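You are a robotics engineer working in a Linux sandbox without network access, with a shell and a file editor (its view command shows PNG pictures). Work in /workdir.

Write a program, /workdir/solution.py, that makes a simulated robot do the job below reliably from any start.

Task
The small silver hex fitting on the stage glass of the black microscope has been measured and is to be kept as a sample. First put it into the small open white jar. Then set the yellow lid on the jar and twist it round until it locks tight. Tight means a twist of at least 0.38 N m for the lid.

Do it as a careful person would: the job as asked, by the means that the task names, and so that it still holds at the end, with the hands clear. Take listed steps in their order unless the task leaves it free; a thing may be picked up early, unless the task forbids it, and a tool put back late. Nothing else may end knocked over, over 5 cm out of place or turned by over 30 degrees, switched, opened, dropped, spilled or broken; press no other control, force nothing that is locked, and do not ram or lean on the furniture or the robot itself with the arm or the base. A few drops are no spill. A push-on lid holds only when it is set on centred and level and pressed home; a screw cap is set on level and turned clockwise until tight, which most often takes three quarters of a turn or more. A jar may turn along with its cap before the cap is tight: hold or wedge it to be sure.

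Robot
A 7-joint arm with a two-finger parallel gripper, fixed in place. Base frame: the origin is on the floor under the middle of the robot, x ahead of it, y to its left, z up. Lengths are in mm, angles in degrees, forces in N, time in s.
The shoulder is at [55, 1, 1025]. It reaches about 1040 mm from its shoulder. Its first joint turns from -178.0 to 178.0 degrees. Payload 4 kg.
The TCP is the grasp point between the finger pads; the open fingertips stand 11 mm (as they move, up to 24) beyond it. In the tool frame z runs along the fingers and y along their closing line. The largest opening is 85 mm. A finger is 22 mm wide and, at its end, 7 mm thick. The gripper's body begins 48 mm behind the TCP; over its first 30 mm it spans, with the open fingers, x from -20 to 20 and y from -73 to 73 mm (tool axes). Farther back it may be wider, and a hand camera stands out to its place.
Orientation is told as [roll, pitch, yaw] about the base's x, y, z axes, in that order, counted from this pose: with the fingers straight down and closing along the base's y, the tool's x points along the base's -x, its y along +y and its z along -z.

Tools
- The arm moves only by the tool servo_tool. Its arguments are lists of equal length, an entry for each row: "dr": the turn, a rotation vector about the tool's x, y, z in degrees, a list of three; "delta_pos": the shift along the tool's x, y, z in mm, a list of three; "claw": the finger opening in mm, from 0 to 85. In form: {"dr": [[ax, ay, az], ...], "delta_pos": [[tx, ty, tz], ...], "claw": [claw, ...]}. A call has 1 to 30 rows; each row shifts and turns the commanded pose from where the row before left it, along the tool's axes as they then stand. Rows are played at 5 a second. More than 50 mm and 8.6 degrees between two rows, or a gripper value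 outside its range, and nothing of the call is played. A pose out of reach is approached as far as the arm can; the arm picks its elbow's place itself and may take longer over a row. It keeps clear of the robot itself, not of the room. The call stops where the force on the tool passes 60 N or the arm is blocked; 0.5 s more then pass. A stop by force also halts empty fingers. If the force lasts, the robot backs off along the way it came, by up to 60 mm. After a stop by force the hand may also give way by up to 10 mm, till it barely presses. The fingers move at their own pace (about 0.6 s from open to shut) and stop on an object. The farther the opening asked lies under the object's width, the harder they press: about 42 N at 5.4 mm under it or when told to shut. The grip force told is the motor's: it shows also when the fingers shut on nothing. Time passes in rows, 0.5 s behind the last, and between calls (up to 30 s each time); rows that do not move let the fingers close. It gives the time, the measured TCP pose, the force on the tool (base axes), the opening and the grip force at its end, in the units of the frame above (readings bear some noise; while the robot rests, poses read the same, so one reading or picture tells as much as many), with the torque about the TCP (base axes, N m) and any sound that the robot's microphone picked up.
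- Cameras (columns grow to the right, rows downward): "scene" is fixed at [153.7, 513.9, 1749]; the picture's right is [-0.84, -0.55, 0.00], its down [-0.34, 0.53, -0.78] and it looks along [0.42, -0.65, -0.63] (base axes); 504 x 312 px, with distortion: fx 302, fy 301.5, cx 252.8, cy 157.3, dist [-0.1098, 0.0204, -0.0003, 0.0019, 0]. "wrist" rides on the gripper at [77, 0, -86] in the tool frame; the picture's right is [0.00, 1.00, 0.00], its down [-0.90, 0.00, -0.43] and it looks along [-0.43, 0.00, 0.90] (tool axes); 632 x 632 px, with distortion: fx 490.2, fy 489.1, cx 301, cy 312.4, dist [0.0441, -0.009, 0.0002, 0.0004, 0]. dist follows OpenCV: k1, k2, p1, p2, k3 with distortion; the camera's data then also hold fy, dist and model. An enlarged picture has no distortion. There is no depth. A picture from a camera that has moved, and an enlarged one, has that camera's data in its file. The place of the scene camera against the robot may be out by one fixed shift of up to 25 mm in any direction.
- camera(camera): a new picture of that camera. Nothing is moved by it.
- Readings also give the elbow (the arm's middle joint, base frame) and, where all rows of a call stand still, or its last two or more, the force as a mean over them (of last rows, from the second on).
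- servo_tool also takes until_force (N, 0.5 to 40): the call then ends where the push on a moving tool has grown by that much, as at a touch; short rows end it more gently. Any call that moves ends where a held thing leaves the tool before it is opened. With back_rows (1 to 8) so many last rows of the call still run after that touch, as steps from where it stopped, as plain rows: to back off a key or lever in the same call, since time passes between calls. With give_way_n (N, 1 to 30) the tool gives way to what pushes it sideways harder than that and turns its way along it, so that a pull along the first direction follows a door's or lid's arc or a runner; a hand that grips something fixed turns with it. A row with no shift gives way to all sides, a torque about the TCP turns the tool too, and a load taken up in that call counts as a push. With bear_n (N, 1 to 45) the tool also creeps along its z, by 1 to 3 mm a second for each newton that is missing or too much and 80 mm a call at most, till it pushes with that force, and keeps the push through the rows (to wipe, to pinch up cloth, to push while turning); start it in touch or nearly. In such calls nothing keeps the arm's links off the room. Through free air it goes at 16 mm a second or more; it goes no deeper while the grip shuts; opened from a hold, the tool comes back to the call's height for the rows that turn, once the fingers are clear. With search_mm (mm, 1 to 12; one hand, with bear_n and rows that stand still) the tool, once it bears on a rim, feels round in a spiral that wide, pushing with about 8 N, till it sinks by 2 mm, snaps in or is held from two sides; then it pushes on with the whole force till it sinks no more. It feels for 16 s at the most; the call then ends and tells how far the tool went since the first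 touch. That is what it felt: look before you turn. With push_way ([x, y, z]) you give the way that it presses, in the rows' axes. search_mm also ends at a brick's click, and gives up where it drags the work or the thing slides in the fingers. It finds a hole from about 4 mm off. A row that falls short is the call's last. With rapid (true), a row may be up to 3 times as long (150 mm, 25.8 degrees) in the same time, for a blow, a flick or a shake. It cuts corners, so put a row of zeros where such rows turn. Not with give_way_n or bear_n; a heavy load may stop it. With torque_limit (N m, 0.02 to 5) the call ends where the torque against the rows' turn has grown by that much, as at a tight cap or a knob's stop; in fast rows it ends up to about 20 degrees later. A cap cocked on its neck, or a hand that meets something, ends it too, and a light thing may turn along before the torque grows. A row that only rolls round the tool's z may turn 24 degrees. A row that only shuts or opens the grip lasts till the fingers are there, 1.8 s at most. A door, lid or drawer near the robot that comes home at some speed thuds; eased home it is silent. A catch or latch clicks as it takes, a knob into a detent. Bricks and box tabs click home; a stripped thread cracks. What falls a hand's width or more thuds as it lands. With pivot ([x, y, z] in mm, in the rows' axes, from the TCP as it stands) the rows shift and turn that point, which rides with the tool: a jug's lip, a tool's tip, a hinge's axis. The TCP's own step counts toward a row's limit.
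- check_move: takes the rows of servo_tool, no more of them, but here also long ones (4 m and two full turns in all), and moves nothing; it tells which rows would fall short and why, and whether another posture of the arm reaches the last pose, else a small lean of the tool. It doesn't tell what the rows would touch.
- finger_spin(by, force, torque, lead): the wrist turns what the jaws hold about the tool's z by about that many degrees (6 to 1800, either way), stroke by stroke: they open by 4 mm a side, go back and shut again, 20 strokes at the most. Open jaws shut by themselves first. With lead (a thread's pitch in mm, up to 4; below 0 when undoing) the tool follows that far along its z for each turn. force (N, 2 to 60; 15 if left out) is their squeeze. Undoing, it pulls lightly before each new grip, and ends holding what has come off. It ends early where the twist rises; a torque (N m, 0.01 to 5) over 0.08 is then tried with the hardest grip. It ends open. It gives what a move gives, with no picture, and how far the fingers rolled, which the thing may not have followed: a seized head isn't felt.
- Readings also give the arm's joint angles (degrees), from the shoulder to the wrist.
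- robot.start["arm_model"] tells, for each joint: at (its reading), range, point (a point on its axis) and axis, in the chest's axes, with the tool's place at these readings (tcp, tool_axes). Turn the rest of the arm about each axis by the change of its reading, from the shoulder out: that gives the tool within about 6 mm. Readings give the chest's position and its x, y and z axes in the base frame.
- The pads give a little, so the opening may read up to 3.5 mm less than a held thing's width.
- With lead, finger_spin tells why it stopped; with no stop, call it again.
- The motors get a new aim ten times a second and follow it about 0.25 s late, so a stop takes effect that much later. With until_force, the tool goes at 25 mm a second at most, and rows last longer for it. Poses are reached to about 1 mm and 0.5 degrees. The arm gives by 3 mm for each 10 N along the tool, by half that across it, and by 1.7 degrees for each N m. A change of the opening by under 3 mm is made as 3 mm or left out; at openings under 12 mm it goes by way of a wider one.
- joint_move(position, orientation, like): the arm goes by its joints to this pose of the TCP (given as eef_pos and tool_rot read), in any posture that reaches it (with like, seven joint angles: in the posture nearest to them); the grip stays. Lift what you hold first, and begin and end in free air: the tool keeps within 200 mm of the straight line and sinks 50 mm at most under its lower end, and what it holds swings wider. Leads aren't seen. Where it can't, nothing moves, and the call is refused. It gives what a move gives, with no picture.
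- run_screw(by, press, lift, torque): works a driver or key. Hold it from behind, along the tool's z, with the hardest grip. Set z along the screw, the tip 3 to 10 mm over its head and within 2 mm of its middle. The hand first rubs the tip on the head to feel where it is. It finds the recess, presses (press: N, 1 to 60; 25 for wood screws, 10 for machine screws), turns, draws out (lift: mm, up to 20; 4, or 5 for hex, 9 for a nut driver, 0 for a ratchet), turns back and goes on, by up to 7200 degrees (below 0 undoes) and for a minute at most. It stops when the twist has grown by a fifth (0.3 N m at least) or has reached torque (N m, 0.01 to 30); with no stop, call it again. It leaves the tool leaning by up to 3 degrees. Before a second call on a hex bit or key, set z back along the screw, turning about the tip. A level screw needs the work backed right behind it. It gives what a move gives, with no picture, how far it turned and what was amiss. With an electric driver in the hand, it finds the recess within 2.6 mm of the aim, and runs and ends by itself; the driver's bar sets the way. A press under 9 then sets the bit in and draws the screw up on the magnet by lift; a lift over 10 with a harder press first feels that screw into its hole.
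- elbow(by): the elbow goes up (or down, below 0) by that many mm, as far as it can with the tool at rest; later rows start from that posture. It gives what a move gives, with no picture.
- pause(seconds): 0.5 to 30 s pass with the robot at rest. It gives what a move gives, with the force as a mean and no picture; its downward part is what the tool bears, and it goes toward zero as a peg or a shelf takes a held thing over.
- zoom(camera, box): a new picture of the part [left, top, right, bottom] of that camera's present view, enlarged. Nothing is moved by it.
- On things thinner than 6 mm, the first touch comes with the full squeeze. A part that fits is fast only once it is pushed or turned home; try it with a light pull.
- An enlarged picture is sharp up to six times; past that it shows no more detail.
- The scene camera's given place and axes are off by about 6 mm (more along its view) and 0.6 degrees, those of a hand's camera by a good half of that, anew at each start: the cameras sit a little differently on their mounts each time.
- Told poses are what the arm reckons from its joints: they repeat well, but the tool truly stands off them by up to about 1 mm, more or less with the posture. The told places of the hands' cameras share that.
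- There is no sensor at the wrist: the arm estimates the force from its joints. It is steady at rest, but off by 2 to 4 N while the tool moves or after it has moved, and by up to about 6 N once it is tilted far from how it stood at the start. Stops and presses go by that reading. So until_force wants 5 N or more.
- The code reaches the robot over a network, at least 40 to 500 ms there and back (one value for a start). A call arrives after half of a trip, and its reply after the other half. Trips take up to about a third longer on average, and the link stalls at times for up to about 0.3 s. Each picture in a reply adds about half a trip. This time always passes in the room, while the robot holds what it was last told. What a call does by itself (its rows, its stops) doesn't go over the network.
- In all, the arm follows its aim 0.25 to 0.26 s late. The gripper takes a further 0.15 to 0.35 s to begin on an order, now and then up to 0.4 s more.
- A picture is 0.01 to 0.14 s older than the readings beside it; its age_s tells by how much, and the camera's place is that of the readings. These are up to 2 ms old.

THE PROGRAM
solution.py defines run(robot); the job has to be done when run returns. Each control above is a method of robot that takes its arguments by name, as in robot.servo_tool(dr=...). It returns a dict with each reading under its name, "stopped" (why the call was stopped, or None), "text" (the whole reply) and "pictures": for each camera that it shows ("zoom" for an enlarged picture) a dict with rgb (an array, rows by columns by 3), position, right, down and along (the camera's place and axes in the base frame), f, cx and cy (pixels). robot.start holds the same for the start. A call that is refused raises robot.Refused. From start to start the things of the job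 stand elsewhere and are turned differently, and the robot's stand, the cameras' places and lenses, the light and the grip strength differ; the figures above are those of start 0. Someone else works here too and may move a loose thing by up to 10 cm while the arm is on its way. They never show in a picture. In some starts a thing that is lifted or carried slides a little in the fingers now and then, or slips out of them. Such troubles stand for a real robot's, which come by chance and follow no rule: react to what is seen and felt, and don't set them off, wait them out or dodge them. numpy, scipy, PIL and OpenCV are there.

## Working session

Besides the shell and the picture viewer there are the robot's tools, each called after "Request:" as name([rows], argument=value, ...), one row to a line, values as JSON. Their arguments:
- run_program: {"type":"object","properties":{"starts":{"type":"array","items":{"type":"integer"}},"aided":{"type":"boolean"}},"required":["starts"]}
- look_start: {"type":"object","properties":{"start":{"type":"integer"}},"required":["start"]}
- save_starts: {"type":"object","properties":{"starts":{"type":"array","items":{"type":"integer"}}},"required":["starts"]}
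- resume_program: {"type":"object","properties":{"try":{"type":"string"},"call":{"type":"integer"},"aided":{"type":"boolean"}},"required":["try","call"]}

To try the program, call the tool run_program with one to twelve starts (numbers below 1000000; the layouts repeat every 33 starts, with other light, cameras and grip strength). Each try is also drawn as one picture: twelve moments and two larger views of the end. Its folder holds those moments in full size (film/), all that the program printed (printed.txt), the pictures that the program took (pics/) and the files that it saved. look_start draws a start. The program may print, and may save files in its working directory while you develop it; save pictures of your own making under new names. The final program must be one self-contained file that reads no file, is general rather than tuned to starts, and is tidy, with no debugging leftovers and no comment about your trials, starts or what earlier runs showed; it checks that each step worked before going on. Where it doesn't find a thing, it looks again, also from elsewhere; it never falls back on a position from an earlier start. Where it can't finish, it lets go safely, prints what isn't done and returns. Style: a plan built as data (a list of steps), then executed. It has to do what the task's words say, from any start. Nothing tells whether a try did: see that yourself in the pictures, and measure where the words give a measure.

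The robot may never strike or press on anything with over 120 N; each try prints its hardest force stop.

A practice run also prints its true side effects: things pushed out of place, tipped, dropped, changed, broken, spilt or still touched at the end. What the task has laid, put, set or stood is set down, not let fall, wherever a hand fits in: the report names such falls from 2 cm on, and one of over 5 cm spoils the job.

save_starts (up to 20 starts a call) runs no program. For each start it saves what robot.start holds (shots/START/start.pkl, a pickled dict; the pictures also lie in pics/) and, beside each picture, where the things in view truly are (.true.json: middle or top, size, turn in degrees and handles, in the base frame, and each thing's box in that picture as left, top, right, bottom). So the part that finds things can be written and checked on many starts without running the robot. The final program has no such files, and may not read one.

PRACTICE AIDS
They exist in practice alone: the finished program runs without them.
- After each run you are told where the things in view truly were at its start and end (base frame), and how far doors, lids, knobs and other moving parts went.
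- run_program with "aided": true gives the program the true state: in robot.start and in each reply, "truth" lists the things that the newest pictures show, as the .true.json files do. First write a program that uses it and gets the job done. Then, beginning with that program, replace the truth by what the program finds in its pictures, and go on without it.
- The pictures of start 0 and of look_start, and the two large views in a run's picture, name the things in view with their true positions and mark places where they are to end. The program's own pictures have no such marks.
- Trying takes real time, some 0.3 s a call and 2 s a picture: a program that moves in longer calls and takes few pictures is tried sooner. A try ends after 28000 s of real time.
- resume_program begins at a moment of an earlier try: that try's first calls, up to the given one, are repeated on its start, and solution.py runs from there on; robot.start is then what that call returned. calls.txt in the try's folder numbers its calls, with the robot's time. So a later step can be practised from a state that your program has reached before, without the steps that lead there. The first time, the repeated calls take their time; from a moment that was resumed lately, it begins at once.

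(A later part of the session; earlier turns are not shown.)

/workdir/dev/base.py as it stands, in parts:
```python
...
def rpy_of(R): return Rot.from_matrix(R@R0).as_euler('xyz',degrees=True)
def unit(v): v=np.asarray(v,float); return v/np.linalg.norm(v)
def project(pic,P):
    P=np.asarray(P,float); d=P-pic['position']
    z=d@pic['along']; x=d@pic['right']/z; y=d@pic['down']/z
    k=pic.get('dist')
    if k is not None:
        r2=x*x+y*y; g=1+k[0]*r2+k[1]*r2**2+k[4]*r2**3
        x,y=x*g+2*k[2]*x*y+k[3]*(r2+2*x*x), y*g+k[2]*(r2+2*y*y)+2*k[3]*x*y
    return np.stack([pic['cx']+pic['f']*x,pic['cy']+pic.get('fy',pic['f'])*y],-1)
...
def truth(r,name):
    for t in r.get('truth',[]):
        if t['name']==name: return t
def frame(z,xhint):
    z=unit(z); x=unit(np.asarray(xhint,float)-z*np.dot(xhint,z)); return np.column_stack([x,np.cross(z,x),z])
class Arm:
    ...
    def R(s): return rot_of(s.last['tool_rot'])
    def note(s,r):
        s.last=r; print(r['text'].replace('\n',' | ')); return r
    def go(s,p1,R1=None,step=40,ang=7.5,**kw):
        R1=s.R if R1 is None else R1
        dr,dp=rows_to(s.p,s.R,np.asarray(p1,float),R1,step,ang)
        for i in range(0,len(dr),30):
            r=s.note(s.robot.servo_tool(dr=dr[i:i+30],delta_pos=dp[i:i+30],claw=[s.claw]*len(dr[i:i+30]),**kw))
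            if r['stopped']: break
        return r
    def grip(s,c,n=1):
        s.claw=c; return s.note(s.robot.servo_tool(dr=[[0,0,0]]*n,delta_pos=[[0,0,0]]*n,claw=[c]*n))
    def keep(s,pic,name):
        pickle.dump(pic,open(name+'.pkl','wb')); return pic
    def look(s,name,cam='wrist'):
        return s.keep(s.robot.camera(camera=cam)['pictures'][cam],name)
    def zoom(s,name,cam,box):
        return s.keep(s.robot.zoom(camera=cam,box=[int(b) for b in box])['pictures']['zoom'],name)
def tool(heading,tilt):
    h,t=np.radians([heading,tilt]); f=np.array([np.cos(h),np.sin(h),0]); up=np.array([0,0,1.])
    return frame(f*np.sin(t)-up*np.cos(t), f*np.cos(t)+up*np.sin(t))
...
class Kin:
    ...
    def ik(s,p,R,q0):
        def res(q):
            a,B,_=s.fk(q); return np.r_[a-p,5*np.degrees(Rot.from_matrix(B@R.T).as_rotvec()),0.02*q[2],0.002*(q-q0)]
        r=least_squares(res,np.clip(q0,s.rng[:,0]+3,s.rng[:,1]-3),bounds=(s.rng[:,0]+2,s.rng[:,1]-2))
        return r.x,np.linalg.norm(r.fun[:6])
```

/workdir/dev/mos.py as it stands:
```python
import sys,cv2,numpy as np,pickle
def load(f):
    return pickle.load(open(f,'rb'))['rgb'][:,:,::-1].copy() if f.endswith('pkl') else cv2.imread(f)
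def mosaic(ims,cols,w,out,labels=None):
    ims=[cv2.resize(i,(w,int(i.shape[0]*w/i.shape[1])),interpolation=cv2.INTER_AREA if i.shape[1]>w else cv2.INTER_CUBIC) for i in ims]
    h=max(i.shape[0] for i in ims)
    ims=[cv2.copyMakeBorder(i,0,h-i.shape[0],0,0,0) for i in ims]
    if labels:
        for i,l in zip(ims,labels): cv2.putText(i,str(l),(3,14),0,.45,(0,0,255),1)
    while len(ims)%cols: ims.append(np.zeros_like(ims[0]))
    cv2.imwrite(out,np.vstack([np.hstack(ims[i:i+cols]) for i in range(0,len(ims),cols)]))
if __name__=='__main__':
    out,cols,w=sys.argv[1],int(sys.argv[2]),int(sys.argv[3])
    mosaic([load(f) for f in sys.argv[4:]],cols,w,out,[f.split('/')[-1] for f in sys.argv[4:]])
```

View /workdir/pics/m.png

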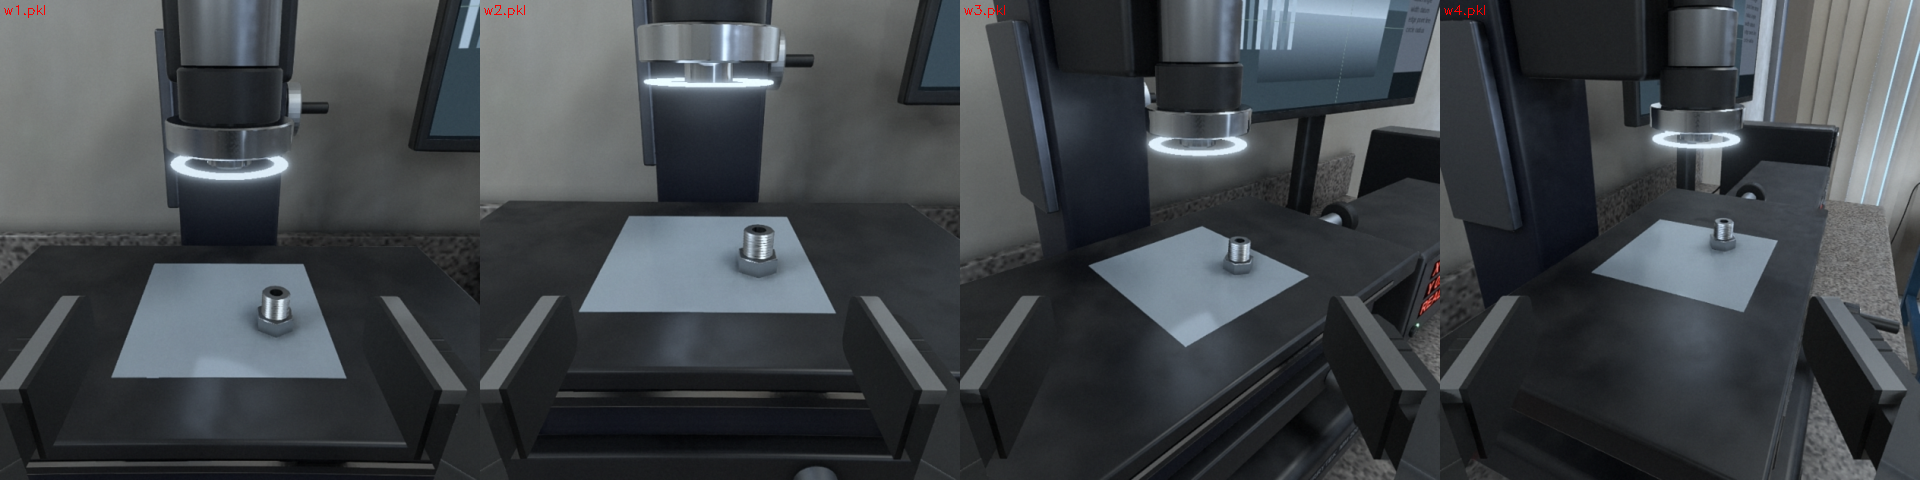

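View /workdir/pics/m2.png

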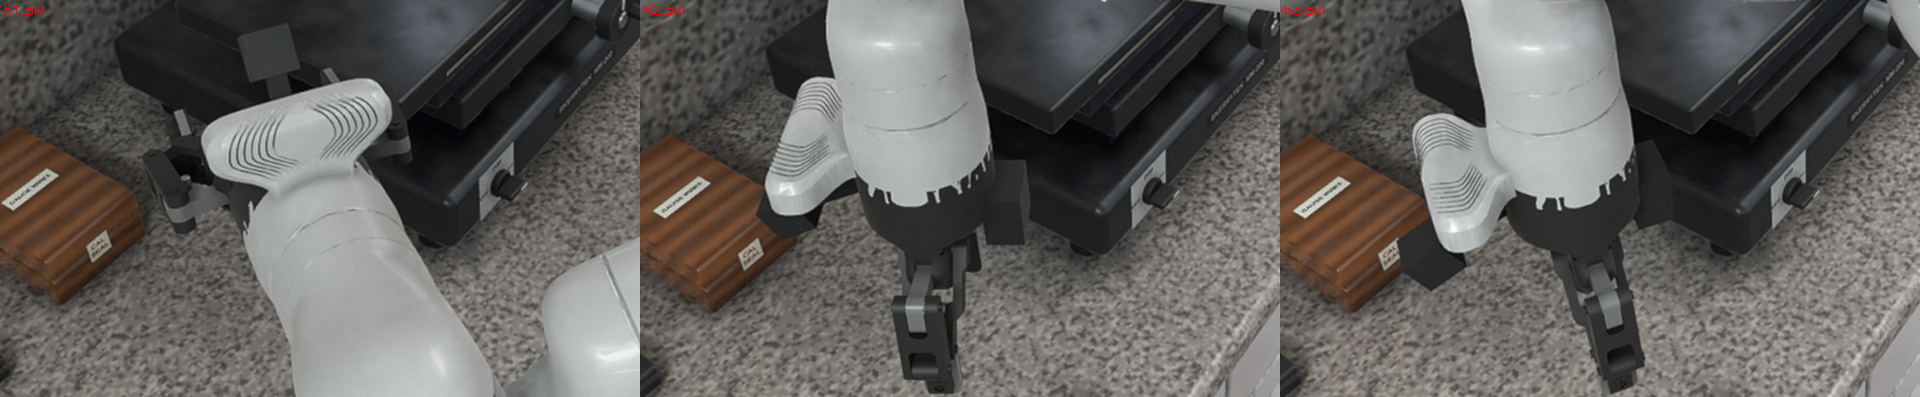

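```bash
cd /workdir; cat > dev/e3.py <<'E'
def run(robot):
    import sys; sys.stdout=open('log.txt','w')
    a=Arm(robot); st=robot.start; k=Kin(st); sc=st['pictures']['scene']
    def jm(p1,R1,q0=np.array([5,0,0,90,0,60,0.])):
        q,e=k.ik(p1,R1,q0); print(q,e)
        a.note(robot.joint_move(position=p1.tolist(),orientation=rpy_of(R1).tolist(),like=q.tolist()))
    jm(np.array([360,40,1150.]),tool(5,10))
    c=np.array([480,250,1300.]); view=unit(c-sc['position'])
    z=unit(np.cross([0,0,1],view)); z=unit(z+0.8*np.cross(z,view)*np.sign(-np.cross(z,view)[2]))
    x=np.cross(view,z); x=x*np.sign(x[2])
    def shot(n):
        u,v=project(sc,a.p-a.R[:,2]*110); p=a.robot.zoom(camera='scene',box=[int(u-100),int(v-70),int(u+100),int(v+70)])['pictures']['zoom']; p['p']=a.p; p['R']=a.R; a.keep(p,n)
    jm(c+z*110,frame(z,x)); shot('h1')
    a.grip(20,3); shot('h2'); a.grip(85,3)
    a.go(a.p,frame(z,-view)); shot('h3')
    a.grip(20,3); shot('h4')
    sys.stdout.flush()
E
cat dev/base.py dev/e3.py > solution.py
cat > dev/m4.py <<'E'
import sys,json; sys.path.insert(0,'dev')
from base import *
np.set_printoptions(precision=1,suppress=True)
L=lambda n:pickle.load(open(f'runs/006_start0/{n}.pkl','rb'))
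S=np.array([690,-201,0])
# orthographic front view on the plane through the lens axis
out=[]
for n in ['w1','w2','w4']:
    p=L(n); h=unit(p['right']*[1,1,0])
    a,z=np.meshgrid(np.arange(-100,100,.4),np.arange(1380,1130,-.4))
    P=S+a[...,None]*h+z[...,None]*np.array([0,0,1.])
    uv=project(p,P).astype(np.float32); im=cv2.remap(p['rgb'],uv[...,0],uv[...,1],1)
    for t in range(-100,100,20): cv2.line(im,(int((t+100)/.4),0),(int((t+100)/.4),12),(255,255,0)); cv2.putText(im,str(t),(int((t+100)/.4),22),0,.35,(255,255,0))
    for t in range(1140,1380,20): cv2.line(im,(0,int((1380-t)/.4)),(500,int((1380-t)/.4)),(255,100,0)); cv2.putText(im,str(t),(0,int((1380-t)/.4)),0,.35,(255,255,0))
    out.append(im)
cv2.imwrite('pics/m.png',np.hstack(out)[:,:,::-1])
E
python3 dev/m4.py
```

```text
(no output)
```

Request:
run_program(starts=[0])

```text
start 0: the program ran to its end; ended at 21 s after 10 calls; force stops 0; side effects: none; picture: runs/007_start0/film.png
truly, at the start (base frame, mm): hex fitting middle [668.0, -235.0, 1155.0], turned 179.0 degrees; yellow-lidded specimen jar middle [479.0, 144.0, 943.0], turned 160.0 degrees; measuring microscope lamp dial middle [541.0, -90.0, 978.0], turned to 180.0 degrees (shut 0.0, open 180.0); lid middle [550.0, 220.0, 921.0], turned -90.0 degrees; measuring microscope stage middle [690.0, -201.0, 1114.0], slid to 0.0 (shut -20.0, open 20.0); measuring microscope cross slide middle [689.0, -200.0, 1062.0], slid to 0.0 (shut -20.0, open 20.0)
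truly, at the end (base frame, mm): yellow-lidded specimen jar middle [479.0, 144.0, 943.0], turned 160.0 degrees; lid middle [550.0, 220.0, 921.0], turned -90.0 degrees; outside micrometer middle [650.0, 415.0, 935.0], turned -90.0 degrees; micrometer case middle [650.0, 420.0, 926.0], turned -90.0 degrees; digital indicator data button middle [741.0, 625.0, 1069.0], slid to -0.0 (shut 0.0, open 3.0); digital indicator power button middle [741.0, 655.0, 1069.0], slid to -0.0 (shut 0.0, open 3.0)
truly, parts that move: measuring microscope lamp dial turns from 0 (shut) to 180 (open) degrees: 180 at the start, 180 to 180 on the way, 180 at the end; measuring microscope stage slides from -20 (shut) to 20 (open) mm: 0 at the start, 0 to 0 on the way, 0 at the end; measuring microscope cross slide slides from -20 (shut) to 20 (open) mm: 0 at the start, 0 to 0 on the way, 0 at the end; digital indicator data button slides from 0 (shut) to 3 (open) mm: -0 at the start, -0 to -0 on the way, -0 at the end; digital indicator power button slides from 0 (shut) to 3 (open) mm: -0 at the start, -0 to -0 on the way, -0 at the end
```

View /workdir/pics/m.png

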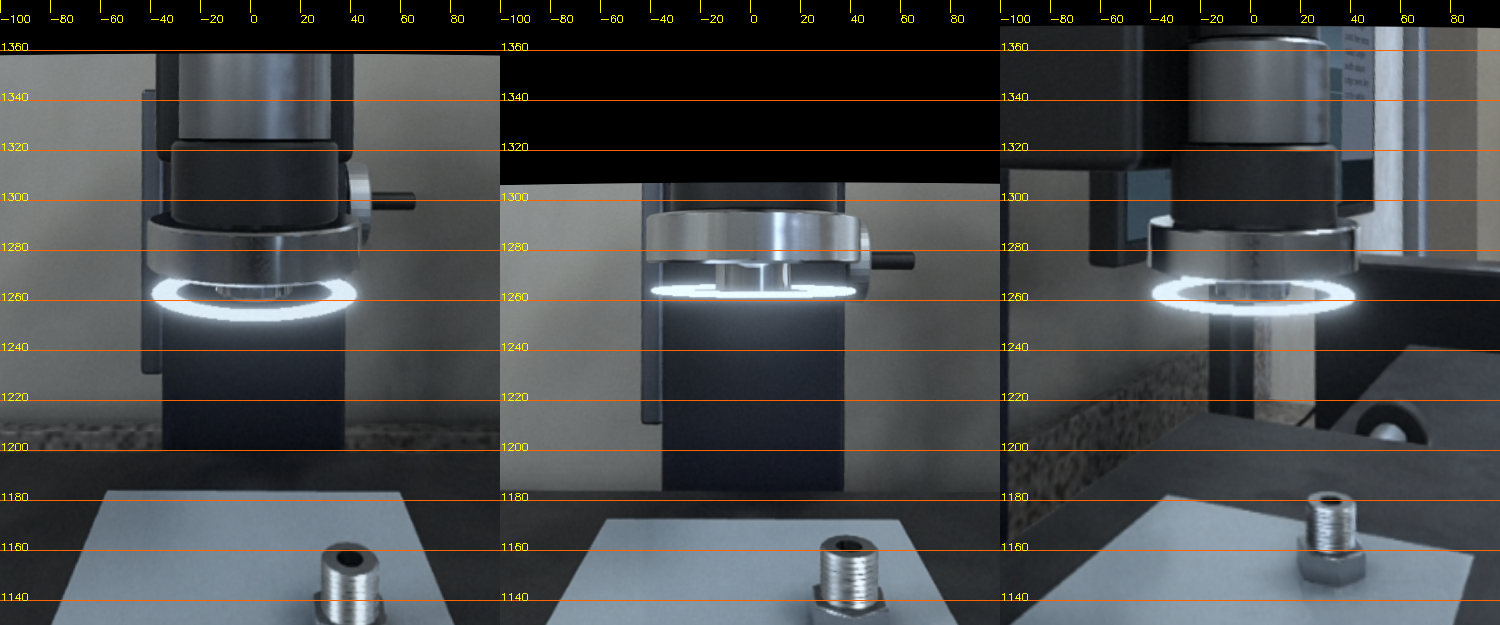

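```bash
cd /workdir; cat > dev/m5.py <<'E'
import sys,json; sys.path.insert(0,'dev')
from base import *
L=lambda n:pickle.load(open(f'runs/007_start0/{n}.pkl','rb'))
out=[]
for n,ax in [('h1',0),('h2',0),('h3',1),('h4',1)]:
    p=L(n); r=.5
    a,z=np.meshgrid(np.arange(-120,120,r),np.arange(-260,50,r))
    P=p['p']+a[...,None]*p['R'][:,ax]+z[...,None]*p['R'][:,2]
    uv=project(p,P).astype(np.float32); im=cv2.remap(p['rgb'],uv[...,0],uv[...,1],2)
    im=(255*(im/255.)**.6).astype(np.uint8)
    for t in range(-120,120,20):
        for u in range(-260,50,20): cv2.circle(im,(int((t+120)/r),int((u+260)/r)),1,(255,0,0),-1)
        cv2.putText(im,str(t),(int((t+120)/r)-8,12),0,.35,(255,255,0))
    for t in range(-260,50,20): cv2.putText(im,str(t),(0,int((t+260)/r)),0,.35,(255,255,0))
    out.append(im)
cv2.imwrite('pics/m.png',np.hstack(out)[:,:,::-1])
E
python3 dev/m5.py
```

```text
(no output)
```

View /workdir/pics/m.png

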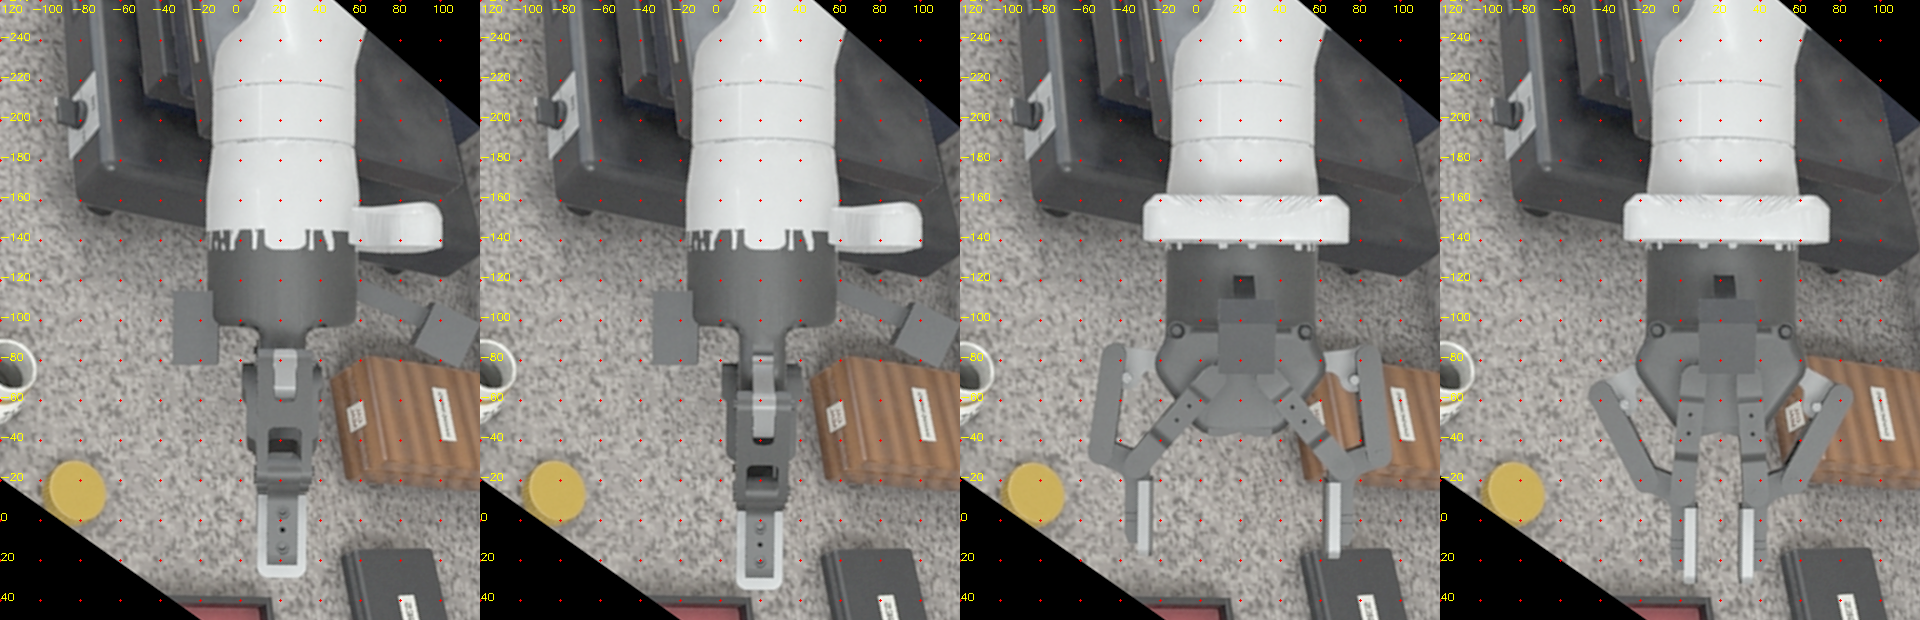

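```bash
cd /workdir; cat > dev/m6.py <<'E'
import sys,json,itertools; sys.path.insert(0,'dev')
from base import *
np.set_printoptions(precision=0,suppress=True,linewidth=200)
def boxpts(x,y,z,step=7):
    g=[np.linspace(a,b,max(2,int(abs(b-a)/step)+2)) for a,b in(x,y,z)]
    P=np.array(list(itertools.product(*g))); on=sum((P[:,i]==g[i][0])|(P[:,i]==g[i][-1]) for i in range(3)); return P[on>=2]
cam=[(x,y,z) for (a,b) in [((77,-115),(99,-103)),((99,-103),(87,-84)),((87,-84),(66,-95))] for x,z in np.linspace(a,b,4) for y in(-14,-7,0,7,14)]
body=[(38*np.cos(t),38*np.sin(t),z) for t in np.linspace(0,2*np.pi,24) for z in np.linspace(-260,-100,17)]
H=np.vstack([cam,body,boxpts((-55,-32),(-20,20),(-122,-85)),boxpts((35,81),(-51,51),(-167,-140)),boxpts((-18,18),(-70,70),(-95,-20))])
def cl(P):
    r=np.hypot(P[...,0],P[...,1]); z=P[...,2]
    def d(*v):
        v=np.array(v); return np.linalg.norm(np.maximum(v,0),axis=0)+np.minimum(v.max(0),0)
    return np.min([d(r-42,1260-z,z-1293),d(r-34,1290-z),d(abs(P[...,0]-95)-60,abs(P[...,1])-45,1313-z),d(abs(P[...,0]-215)-65,abs(P[...,1])-62),d(abs(P[...,0])-118,abs(P[...,1])-210,z-1140)],axis=0).min(-1)
for name,sh in [('near0',(-530,-49)),('far0',(-680,251)),('45',(-548,509)),('-45',(-778,290))]:
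    print(name)
    for x in (60,30,0,-30):
        row=''
        for y in (60,30,0,-30,-60):
            best=(-99,)
            for h in range(-110,61,10):
                for t in range(50,76,5):
                    R=tool(h,t); p=np.array([x,y,1165])-15*R[:,2]; w=p-309*R[:,2]
                    D=np.linalg.norm(w-[*sh,1025])
                    if not 300<D<715: continue
                    c=cl(p+H@R.T)
                    if c>best[0]: best=(c,h,t,D)
            row+='%4.0f h%4d t%d D%3.0f |'%best
        print(x,row)
E
python3 dev/m6.py
```

```text
near0
60   33 h -70 t50 D703 |  27 h -70 t60 D673 |  17 h -80 t65 D694 |  23 h  60 t60 D586 |  30 h  40 t55 D537 |
30   33 h -70 t50 D681 |  27 h -80 t60 D692 |  13 h -90 t65 D713 |  18 h  60 t60 D563 |  30 h  50 t55 D551 |
0   34 h -80 t50 D695 |  27 h -90 t60 D708 |  11 h -90 t65 D689 |  26 h  60 t60 D542 |  32 h  60 t50 D581 |
-30   34 h -90 t50 D706 |  30 h -50 t55 D543 |  27 h -20 t60 D410 |  30 h  40 t55 D466 |  34 h  20 t50 D449 |
far0
60   30 h -60 t55 D690 |  27 h -70 t60 D713 |  11 h -70 t65 D697 |   8 h  30 t70 D691 |  21 h  20 t60 D695 |
30   30 h -70 t55 D702 |  23 h -70 t60 D686 |   8 h -80 t70 D705 |   8 h  30 t65 D684 |  21 h  20 t60 D675 |
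0   34 h -70 t50 D691 |  27 h -80 t60 D702 |  11 h -80 t65 D688 |  17 h  10 t65 D583 |  30 h  30 t55 D711 |
-30   34 h -80 t50 D702 |  30 h -50 t55 D580 |  27 h -20 t60 D514 |  30 h  40 t55 D714 |  34 h  20 t50 D672 |
45
60   34 h -80 t50 D694 |  27 h -70 t60 D632 |  17 h -90 t65 D702 |   8 h -90 t65 D712 |   4 h -90 t70 D709 |
30   34 h -90 t50 D704 |  27 h -90 t60 D682 |  13 h -90 t65 D676 |   2 h  10 t70 D700 |   9 h   0 t65 D694 |
0   34 h -90 t50 D680 |  27 h-100 t60 D699 |  11 h-100 t65 D696 |  17 h  10 t65 D701 |  20 h   0 t60 D697 |
-30   34 h-100 t50 D691 |  30 h -50 t55 D550 |  27 h -20 t60 D571 |  27 h -10 t60 D624 |  30 h   0 t55 D703 |
-45
60   27 h -40 t60 D694 |  17 h -50 t65 D707 |  -2 h -50 t70 D692 | -10 h  10 t75 D686 |   4 h   0 t70 D686 |
30   27 h -40 t55 D689 |  17 h -50 t65 D679 |   8 h -60 t70 D703 |   2 h  10 t70 D678 |  17 h  10 t65 D712 |
0   30 h -50 t55 D690 |  26 h -60 t60 D706 |  11 h -60 t65 D690 |  17 h  10 t65 D673 |  27 h  10 t60 D708 |
-30   34 h -60 t50 D715 |  30 h -50 t55 D665 |  27 h -20 t60 D603 |  27 h -10 t60 D622 |  30 h   0 t55 D679 |
```

```bash
cd /workdir; cat > dev/e4.py <<'E'
def run(robot):
    import sys; sys.stdout=open('log.txt','w',buffering=1)
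    a=Arm(robot); st=robot.start; k=Kin(st); sc=st['pictures']['scene']
    def jm(p1,R1,q0=np.array([5,0,0,90,0,60,0.])):
        p1=np.asarray(p1,float); q,e=k.ik(p1,R1,q0); print(q,e)
        a.note(robot.joint_move(position=p1.tolist(),orientation=rpy_of(R1).tolist(),like=q.tolist()))
    def tr():
        r=robot.camera(camera='scene'); print([(t['name'],t['centre'],t.get('yaw'),t.get('tilt'),t.get('foot_top_z'),t.get('now')) for t in r['truth'] if t['name'][:3] in('hex','yel','lid')])
    jm(np.array([360,40,1150.]),tool(5,10))
    F=np.array([668,-235,1165.]); R=tool(-15,62); p=F-15*R[:,2]
    h=unit(R[:,2]*[1,1,0])
    jm(p-110*h+[0,0,25],R); a.look('w1')
    a.claw=45; a.go(p-45*h+[0,0,5],R); a.look('w2')
    a.go(p,R,step=15,until_force=8); a.look('w3')
    a.grip(0); a.look('w4')
    a.go(a.p+[0,0,8],R); a.look('w5')
    a.go(a.p-h*60,R); a.go([560,100,1200],tool(-15,62)); tr()
    J=np.array([479,144,972.]); R=tool(-40,62)
    jm(J+[0,0,25+25]-15*R[:,2],R); a.look('w6')
    a.go(J+[0,0,25+5]-15*R[:,2],R); a.look('w7'); tr()
    a.go(J+[0,0,10]-15*R[:,2],R,step=3,until_force=5); a.look('w8'); tr()
    u,v=project(sc,J); a.zoom('z1','scene',[u-42,v-36,u+42,v+16])
    a.grip(28); a.look('w9'); tr()
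    a.go(a.p+[0,0,60]); a.look('w10')
    a.claw=65
    L=np.array([550,220,929.]); R=tool(20,0)
    jm(L+[0,0,100],R); a.look('w11')
    a.go([550,220,914+2+19],R,until_force=8); a.grip(0); a.look('w12')
    a.go(a.p+[0,0,90]); a.look('w13'); tr()
    a.go([479,144,1010],tool(120,0)); a.look('w14'); tr()
E
cat dev/base.py dev/e4.py > solution.py
```

```text
(no output)
```

Request:
run_program(starts=[0], aided=true)

```text
start 0: the program ran to its end; ended at 59 s after 39 calls; force stops 0; side effects: specimen jar yellow tipped; specimen jar yellow was pushed out of place; specimen jar yellow/cap is still touched; picture: runs/008_start0/film.png
truly, at the start (base frame, mm): hex fitting middle [668.0, -235.0, 1155.0], turned 179.0 degrees; yellow-lidded specimen jar middle [479.0, 144.0, 943.0], turned 160.0 degrees; measuring microscope lamp dial middle [541.0, -90.0, 978.0], turned to 180.0 degrees (shut 0.0, open 180.0); lid middle [550.0, 220.0, 921.0], turned -90.0 degrees; measuring microscope stage middle [690.0, -201.0, 1114.0], slid to 0.0 (shut -20.0, open 20.0); measuring microscope cross slide middle [689.0, -200.0, 1062.0], slid to 0.0 (shut -20.0, open 20.0)
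truly, at the end (base frame, mm): hex fitting middle [731.0, -194.0, 1155.0], turned 178.0 degrees; yellow-lidded specimen jar middle [502.0, 310.0, 941.0], turned -129.0 degrees; lid middle [478.0, 145.0, 995.0], turned 10.0 degrees; measuring microscope lamp dial middle [541.0, -90.0, 978.0], turned to 180.0 degrees (shut 0.0, open 180.0); third counter unit shallow drawer middle [630.0, 155.0, 766.0], slid to 0.0 (shut 0.0, open 394.0); micrometer case middle [650.0, 420.0, 926.0], turned -90.0 degrees; outside micrometer middle [650.0, 415.0, 935.0], turned -90.0 degrees; measuring microscope cross slide middle [689.0, -200.0, 1062.0], slid to 0.0 (shut -20.0, open 20.0); measuring microscope stage middle [690.0, -201.0, 1114.0], slid to 0.0 (shut -20.0, open 20.0); instrument case middle [900.0, 140.0, 944.0], turned -90.0 degrees; instrument case middle [850.0, 340.0, 927.0], turned -93.0 degrees
truly, parts that move: measuring microscope lamp dial turns from 0 (shut) to 180 (open) degrees: 180 at the start, 180 to 180 on the way, 180 at the end; measuring microscope stage slides from -20 (shut) to 20 (open) mm: 0 at the start, 0 to 0 on the way, 0 at the end; measuring microscope cross slide slides from -20 (shut) to 20 (open) mm: 0 at the start, 0 to 0 on the way, 0 at the end; measuring microscope head slides from 0 (shut) to 40 (open) mm: 10 at the start, 10 to 10 on the way, 10 at the end; measuring microscope front feed screw turns from -3600 (shut) to 3600 (open) degrees: 0 at the start, 0 to 0 on the way, 0 at the end; fourth counter unit shallow drawer slides from 0 (shut) to 394 (open) mm: 0 at the start, 0 to 0 on the way, 0 at the end; third counter unit shallow drawer slides from 0 (shut) to 394 (open) mm: 0 at the start, 0 to 0 on the way, 0 at the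 end; third counter unit medium drawer slides from 0 (shut) to 394 (open) mm: 0 at the start, 0 to 0 on the way, 0 at the end
```

```bash
cd /workdir; cat > dev/lg.sh <<'E'
sed -E 's/ \| chest position.*//; s/ \| elbow: \[[^]]*\]//; s/ \| joints allow[^]]*\]//; s/finger_//g; s/eef_pos/p/; s/tool_rot/r/; s/wrist_force/F/; s/ft_torque/T/; s/joint angles/q/; s/, /,/g' "$@"
E
sh dev/lg.sh runs/008_start0/log.txt | cut -c1-300; python3 dev/mos.py pics/m.png 5 380 runs/008_start0/w[1-9].pkl runs/008_start0/w1?.pkl runs/008_start0/z1.pkl
```

```text
[ 7.79312662e+00 -8.89322752e+00 -4.76129032e-02  9.62858391e+01
  4.96936065e-01  8.26206929e+01 -2.87047609e+00] 2.0001375284907002e-05
t: 8.3 | p: [360.2,39.9,1150.2] | r: [-0.1,10.2,-174.9] | F: [-1.0,-1.3,1.3] | T: [0.14,-0.24,-0.05] | gap: 85.1 | force: 0.1 | q: [5.1,-9.0,-2.0,96.3,-0.1,82.4,-2.0]
[-30.0068819   -4.97784186   0.63929543 113.90545145 -54.64025961
  16.9361284   60.9730916 ] 0.000735068469026626
t: 12.5 | p: [549.1,-203.6,1197.5] | r: [-0.1,62.0,165.1] | F: [-0.7,0.0,-1.0] | T: [-0.07,-0.11,-0.06] | gap: 85.1 | force: 0.1 | q: [-23.5,-5.1,6.8,113.9,-52.8,16.7,59.5]
t: 13.6 | p: [611.2,-219.8,1176.4] | r: [-0.1,61.9,165.0] | F: [-0.2,-0.9,-0.8] | T: [-0.02,-0.19,0.07] | gap: 45.3 | force: 0.0 | q: [-21.2,4.5,7.0,108.4,-64.6,13.3,69.8]
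t: 16.1 | p: [655.9,-231.7,1171.3] | r: [-0.1,61.9,164.6] | F: [-0.4,-0.9,0.3] | T: [-0.21,-0.07,0.08] | gap: 45.3 | force: 0.1 | q: [-24.0,10.7,2.1,102.0,-59.3,11.3,63.6]
t: 17.6 | p: [655.8,-231.6,1172.0] | r: [0.0,61.9,164.7] | F: [-1.4,0.0,-1.1] | mean force: [-1.16,-0.22,-0.75] | T: [-0.21,-0.35,-0.11] | gap: 0.0 | force: 30.6 | q: [-23.8,10.6,2.3,101.9,-59.0,11.3,63.3]
t: 18.4 | p: [655.6,-231.6,1180.5] | r: [0.7,62.3,165.7] | F: [0.2,0.6,-0.5] | T: [-0.12,-0.19,-0.23] | gap: 0.0 | force: 30.3 | q: [-23.4,10.2,3.2,101.2,-57.6,12.4,62.2]
t: 19.5 | p: [597.5,-215.6,1180.1] | r: [0.0,61.9,165.1] | F: [-0.6,-1.4,-1.1] | T: [0.13,-0.12,0.05] | gap: 0.0 | force: 31.1 | q: [-26.5,2.5,1.8,109.8,-62.1,13.3,67.8]
t: 25.2 | p: [561.6,100.1,1202.2] | r: [-0.2,62.1,164.5] | F: [0.5,-1.6,-0.8] | T: [0.09,-0.07,0.14] | gap: 0.0 | force: 30.7 | q: [94.1,54.9,128.8,110.3,-66.5,48.8,27.1]
[('hex fitting',[731.0,-194.0,1155.0],178.0,0,[1140.0,1170.0],None),('yellow-lidded specimen jar',[479.0,144.0,943.0],160.0,0,[914.0,972.0],None),('lid',[550.0,220.0,921.0],-90.0,0,[914.0,929.0],None)]
[ 5.85593406e+01  2.43958465e+01  3.86470954e-02  1.13556372e+02
  6.47552038e+01  7.48647000e+01 -1.36679088e+02] 0.00028174213204874767
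t: 34.4 | p: [469.0,153.0,1029.1] | r: [-0.3,61.8,139.6] | F: [1.7,-0.1,-0.3] | T: [-0.07,0.09,-0.19] | gap: 0.0 | force: 31.0 | q: [59.6,24.3,1.5,113.5,64.3,74.3,-136.4]
t: 35.3 | p: [468.6,152.1,1009.0] | r: [0.1,62.2,140.3] | F: [0.4,-0.5,0.5] | T: [-0.05,0.08,-0.01] | gap: 0.0 | force: 31.0 | q: [59.9,26.6,1.7,115.2,65.6,72.7,-140.0]
[('hex fitting',[731.0,-194.0,1155.0],178.0,0,[1140.0,1170.0],None),('yellow-lidded specimen jar',[479.0,144.0,943.0],160.0,0,[914.0,972.0],None),('lid',[550.0,220.0,921.0],-90.0,0,[914.0,929.0],None)]
t: 37.5 | p: [469.0,151.9,989.0] | r: [0.2,62.1,140.3] | F: [1.0,0.0,0.1] | T: [-0.11,0.14,-0.12] | gap: 0.0 | force: 30.5 | q: [59.9,29.1,1.9,116.3,66.5,71.1,-143.2]
[('hex fitting',[731.0,-194.0,1155.0],178.0,0,[1140.0,1170.0],None),('yellow-lidded specimen jar',[479.0,144.0,943.0],160.0,0,[914.0,972.0],None),('lid',[550.0,220.0,921.0],-90.0,0,[914.0,929.0],None)]
t: 39.0 | p: [469.0,152.0,989.2] | r: [0.1,62.1,140.2] | F: [0.8,0.0,0.3] | mean force: [0.88,-0.02,0.17] | T: [-0.1,0.14,-0.11] | gap: 28.8 | force: 0.1 | q: [59.9,29.0,1.8,116.3,66.5,71.1,-143.2]
[('hex fitting',[731.0,-194.0,1155.0],178.0,0,[1140.0,1170.0],None),('yellow-lidded specimen jar',[479.0,145.0,943.0],160.0,0,[914.0,972.0],None),('lid',[550.0,220.0,921.0],-90.0,0,[914.0,929.0],None)]
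t: 40.1 | p: [469.2,152.7,1049.9] | r: [0.1,61.9,140.2] | F: [-0.1,-0.6,-0.9] | T: [-0.07,-0.04,-0.1] | gap: 28.8 | force: 0.1 | q: [59.5,22.0,1.4,112.1,63.7,75.8,-132.8]
[ 2.40030074e+01  3.24094238e+01 -6.78026735e-02  6.51924225e+01
  4.39175064e-02  8.23991346e+01 -4.07323833e+00] 9.909783614535265e-05
t: 47.5 | p: [550.4,220.0,1028.9] | r: [-0.1,-0.3,-160.1] | F: [-0.1,-0.5,0.2] | T: [-0.13,-0.06,-0.2] | gap: 28.3 | force: 0.0 | q: [22.8,32.7,-2.1,64.7,1.1,82.8,-4.9]
t: 52.0 | p: [549.8,219.4,935.2] | r: [-0.2,0.2,-160.1] | F: [0.1,-0.5,1.3] | T: [-0.06,0.09,-0.01] | gap: 65.5 | force: 0.0 | q: [23.0,35.8,-1.6,77.0,0.9,67.0,-4.7]
t: 53.9 | p: [550.5,219.6,936.7] | r: [-0.1,0.4,-160.1] | F: [-0.3,-0.3,3.9] | mean force: [0.1,-0.52,3.0] | T: [0.02,0.11,-0.11] | gap: 47.1 | force: 41.5 | q: [23.0,35.6,-1.6,77.0,0.9,67.0,-4.8]
t: 55.1 | p: [550.0,220.4,1025.6] | r: [-0.1,0.5,-160.1] | F: [0.6,-0.1,0.1] | T: [-0.09,-0.01,-0.23] | gap: 47.1 | force: 41.8 | q: [23.2,32.1,-1.7,66.3,0.9,81.0,-4.8]
[('hex fitting',[731.0,-194.0,1155.0],178.0,0,[1140.0,1170.0],None),('yellow-lidded specimen jar',[497.0,293.0,941.0],153.0,103,[906.0,976.0],None),('lid',[552.0,221.0,1010.0],-90.0,0,[1003.0,1018.0],None)]
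t: 58.7 | p: [478.9,143.3,1009.8] | r: [-0.4,-0.2,-59.9] | F: [0.4,-1.5,0.2] | T: [0.27,0.05,0.05] | gap: 47.1 | force: 41.6 | q: [1.9,22.5,-24.7,87.4,9.9,72.6,92.1]
[('hex fitting',[731.0,-194.0,1155.0],178.0,0,[1140.0,1170.0],None),('yellow-lidded specimen jar',[502.0,310.0,941.0],-129.0,103,[896.0,985.0],None),('lid',[478.0,145.0,995.0],10.0,1,[987.0,1002.0],None)]
```

View /workdir/pics/m.png

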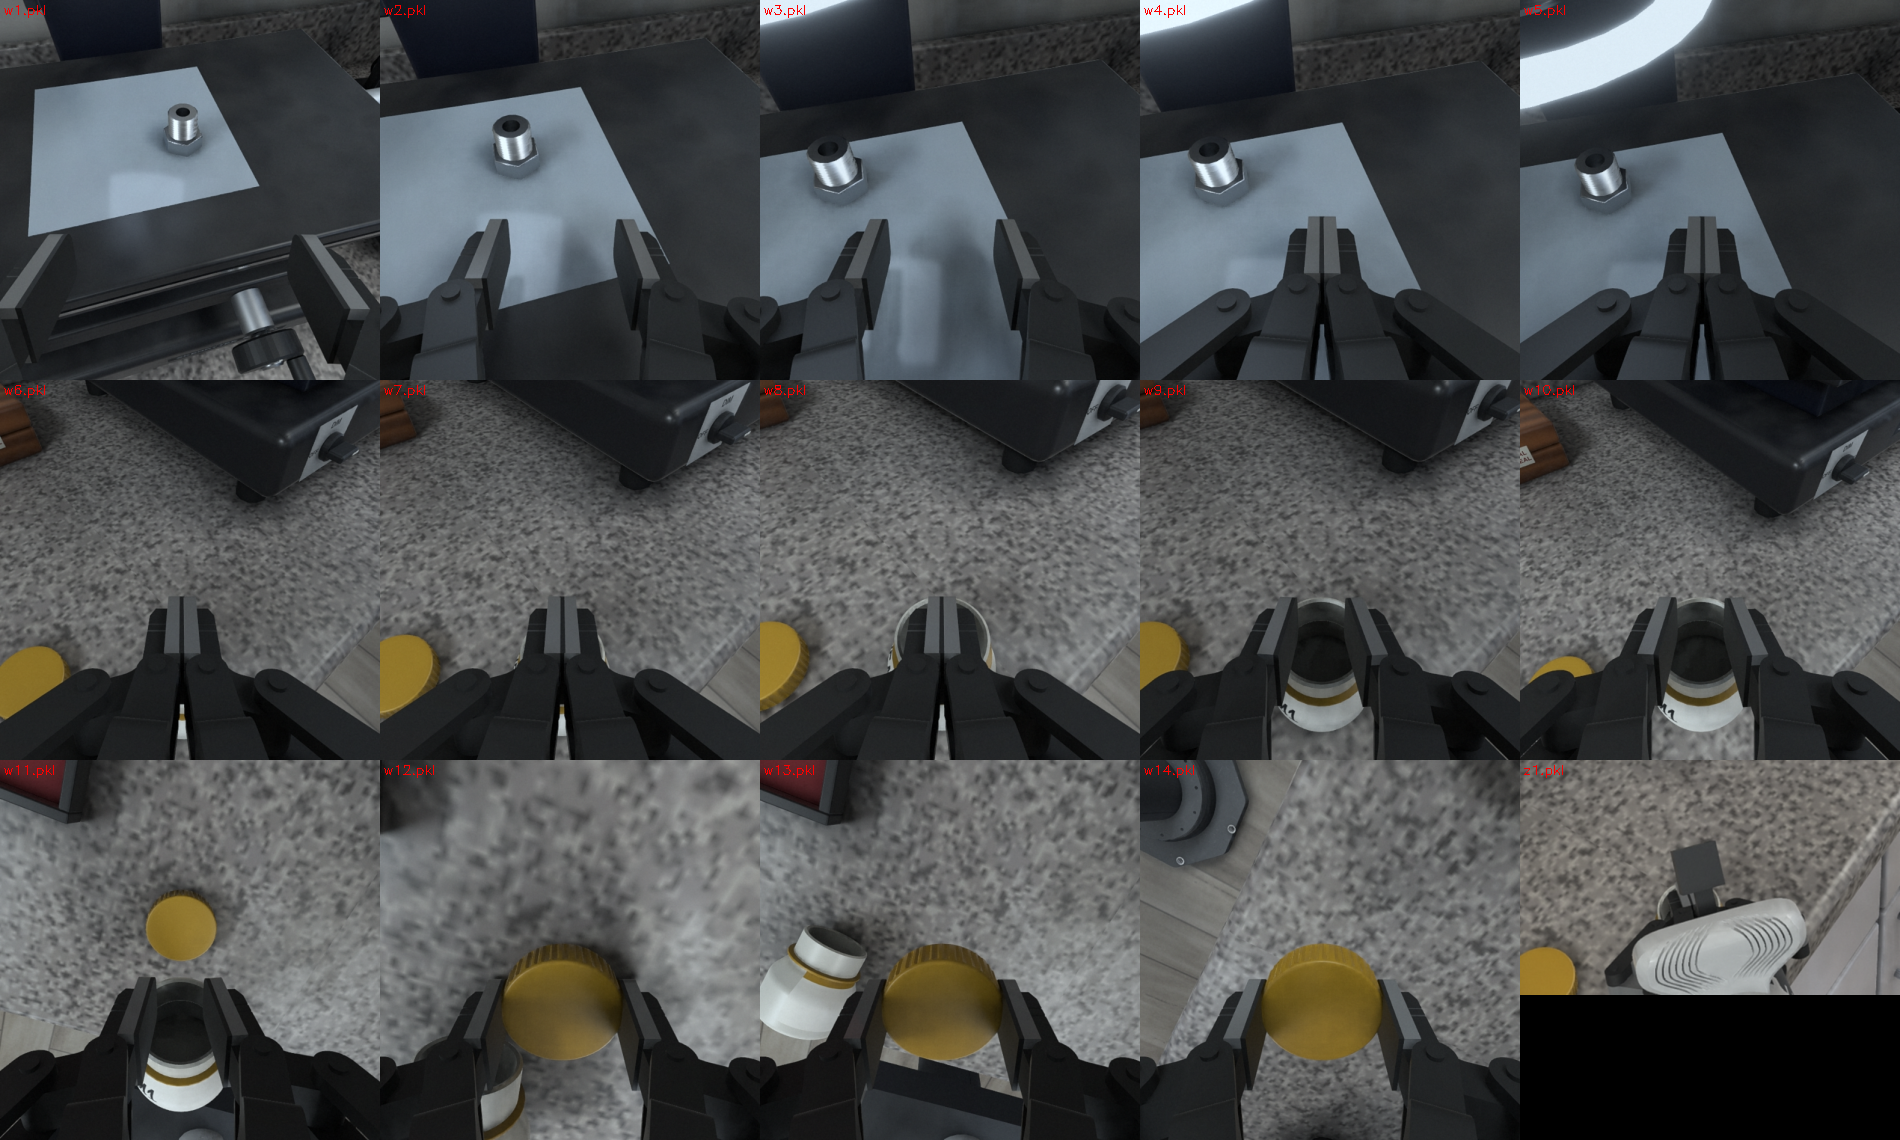

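```bash
cd /workdir; cat > dev/e4.py <<'E'
def run(robot):
    import sys; sys.stdout=open('log.txt','w',buffering=1)
    a=Arm(robot); st=robot.start; k=Kin(st); sc=st['pictures']['scene']
    def jm(p1,R1,q0=np.array([5,0,0,90,0,60,0.])):
        p1=np.asarray(p1,float); q,e=k.ik(p1,R1,q0); print(q.round(),round(e))
        a.note(robot.joint_move(position=p1.tolist(),orientation=rpy_of(R1).tolist(),like=q.tolist()))
    def tr():
        r=robot.camera(camera='scene'); print([(t['name'][:3],t['centre'],t.get('yaw'),t.get('tilt'),t.get('foot_top_z'),t.get('now')) for t in r['truth'] if t['name'][:3] in('hex','yel','lid')]); return r
    jm(np.array([360,40,1150.]),tool(5,10)); tr()
    jm([549,-203,1197],tool(-15,62)); r=tr()
    F=np.array(truth(r,'hex fitting')['centre'])+[0,0,10]; R=tool(-65,63); p=F-15*R[:,2]
    h=unit(R[:,2]*[1,1,0])
    a.go(p-110*h+[0,0,25],R); a.look('w1')
    a.claw=45; a.go(p-45*h+[0,0,5],R); a.look('w2')
    a.go(p,R,step=15,until_force=8); a.look('w3')
    a.grip(0); a.look('w4')
    a.go(a.p+[0,0,8],R); a.look('w5')
    a.go(a.p-h*60,R); a.go([620,100,1190],R); r=tr()
    J=np.array([479,144,972.]); R=tool(-40,63)
    jm(J+[0,0,25+25]-15*R[:,2],R,np.array([58,24,0,113,64,74,-136])); a.look('w6')
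    a.go(J+[0,0,25+5]-15*R[:,2],R); a.look('w7'); tr()
    a.go(J+[0,0,14]-15*R[:,2],R,step=3,until_force=5); a.look('w8'); tr()
    a.grip(26); a.look('w9'); tr()
    a.go(a.p+[0,0,60]); a.look('w10')
    a.claw=65
    L=np.array([550,220,929.]); R=tool(20,0)
    jm(L+[0,0,100],R); a.look('w11')
    a.go([550,220,914+3+19],R,until_force=8); a.grip(0); a.look('w12')
    a.go(a.p+[0,0,90]); a.look('w13'); tr()
    a.go([479,144,1010],tool(120,0)); a.look('w14'); tr()
E
cat dev/base.py dev/e4.py > solution.py
```

```text
(no output)
```

Request:
run_program(starts=[0], aided=true)

```text
start 0: the program crashed; ended at 27 s after 18 calls; force stops 0; side effects: scope fitting is still touched; picture: runs/009_start0/film.png
truly, at the start (base frame, mm): hex fitting middle [668.0, -235.0, 1155.0], turned 179.0 degrees; yellow-lidded specimen jar middle [479.0, 144.0, 943.0], turned 160.0 degrees; measuring microscope lamp dial middle [541.0, -90.0, 978.0], turned to 180.0 degrees (shut 0.0, open 180.0); lid middle [550.0, 220.0, 921.0], turned -90.0 degrees; measuring microscope stage middle [690.0, -201.0, 1114.0], slid to 0.0 (shut -20.0, open 20.0); measuring microscope cross slide middle [689.0, -200.0, 1062.0], slid to 0.0 (shut -20.0, open 20.0)
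truly, at the end (base frame, mm): hex fitting middle [629.0, 79.0, 1172.0], turned -180.0 degrees; yellow-lidded specimen jar middle [479.0, 144.0, 943.0], turned 160.0 degrees; measuring microscope lamp dial middle [541.0, -90.0, 978.0], turned to 180.0 degrees (shut 0.0, open 180.0); measuring microscope stage middle [690.0, -201.0, 1114.0], slid to 0.0 (shut -20.0, open 20.0); measuring microscope cross slide middle [689.0, -200.0, 1062.0], slid to 0.0 (shut -20.0, open 20.0); instrument case middle [900.0, 140.0, 944.0], turned -90.0 degrees; measuring microscope head middle [735.0, -200.0, 1423.0], slid to 10.0 (shut 0.0, open 40.0); measuring microscope front feed screw middle [524.0, -263.0, 1062.0], turned to 0.0 degrees (shut -3600.0, open 3600.0); micrometer case middle [650.0, 420.0, 926.0], turned -90.0 degrees; outside micrometer middle [650.0, 415.0, 935.0], turned -90.0 degrees; instrument case middle [850.0, 340.0, 927.0], turned -93.0 degrees; third counter unit shallow drawer middle [630.0, 155.0, 766.0], slid to 0.0 (shut 0.0, open 394.0)
truly, parts that move: measuring microscope lamp dial turns from 0 (shut) to 180 (open) degrees: 180 at the start, 180 to 180 on the way, 180 at the end; measuring microscope stage slides from -20 (shut) to 20 (open) mm: 0 at the start, 0 to 0 on the way, 0 at the end; measuring microscope cross slide slides from -20 (shut) to 20 (open) mm: 0 at the start, 0 to 0 on the way, 0 at the end; measuring microscope head slides from 0 (shut) to 40 (open) mm: 10 at the start, 10 to 10 on the way, 10 at the end; measuring microscope side feed screw turns from -3600 (shut) to 3600 (open) degrees: 0 at the start, 0 to 0 on the way, 0 at the end; measuring microscope front feed screw turns from -3600 (shut) to 3600 (open) degrees: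 0 at the start, 0 to 0 on the way, 0 at the end; fourth counter unit shallow drawer slides from 0 (shut) to 394 (open) mm: 0 at the start, 0 to 0 on the way, 0 at the end; third counter unit shallow drawer slides from 0 (shut) to 394 (open) mm: 0 at the start, 0 to 0 on the way, 0 at the end
Traceback (most recent call last):
  File "solution.py", line 97, in run
    jm(J+[0,0,25+25]-15*R[:,2],R,np.array([58,24,0,113,64,74,-136])); a.look('w6')
    ~~^^^^^^^^^^^^^^^^^^^^^^^^^^^^^^^^^^^^^^^^^^^^^^^^^^^^^^^^^^^^^^
  File "solution.py", line 83, in jm
    a.note(robot.joint_move(position=p1.tolist(),orientation=rpy_of(R1).tolist(),like=q.tolist()))
           ~~~~~~~~~~~~~~~~^^^^^^^^^^^^^^^^^^^^^^^^^^^^^^^^^^^^^^^^^^^^^^^^^^^^^^^^^^^^^^^^^^^^^^
Refused: it found no way there; nothing moved
```

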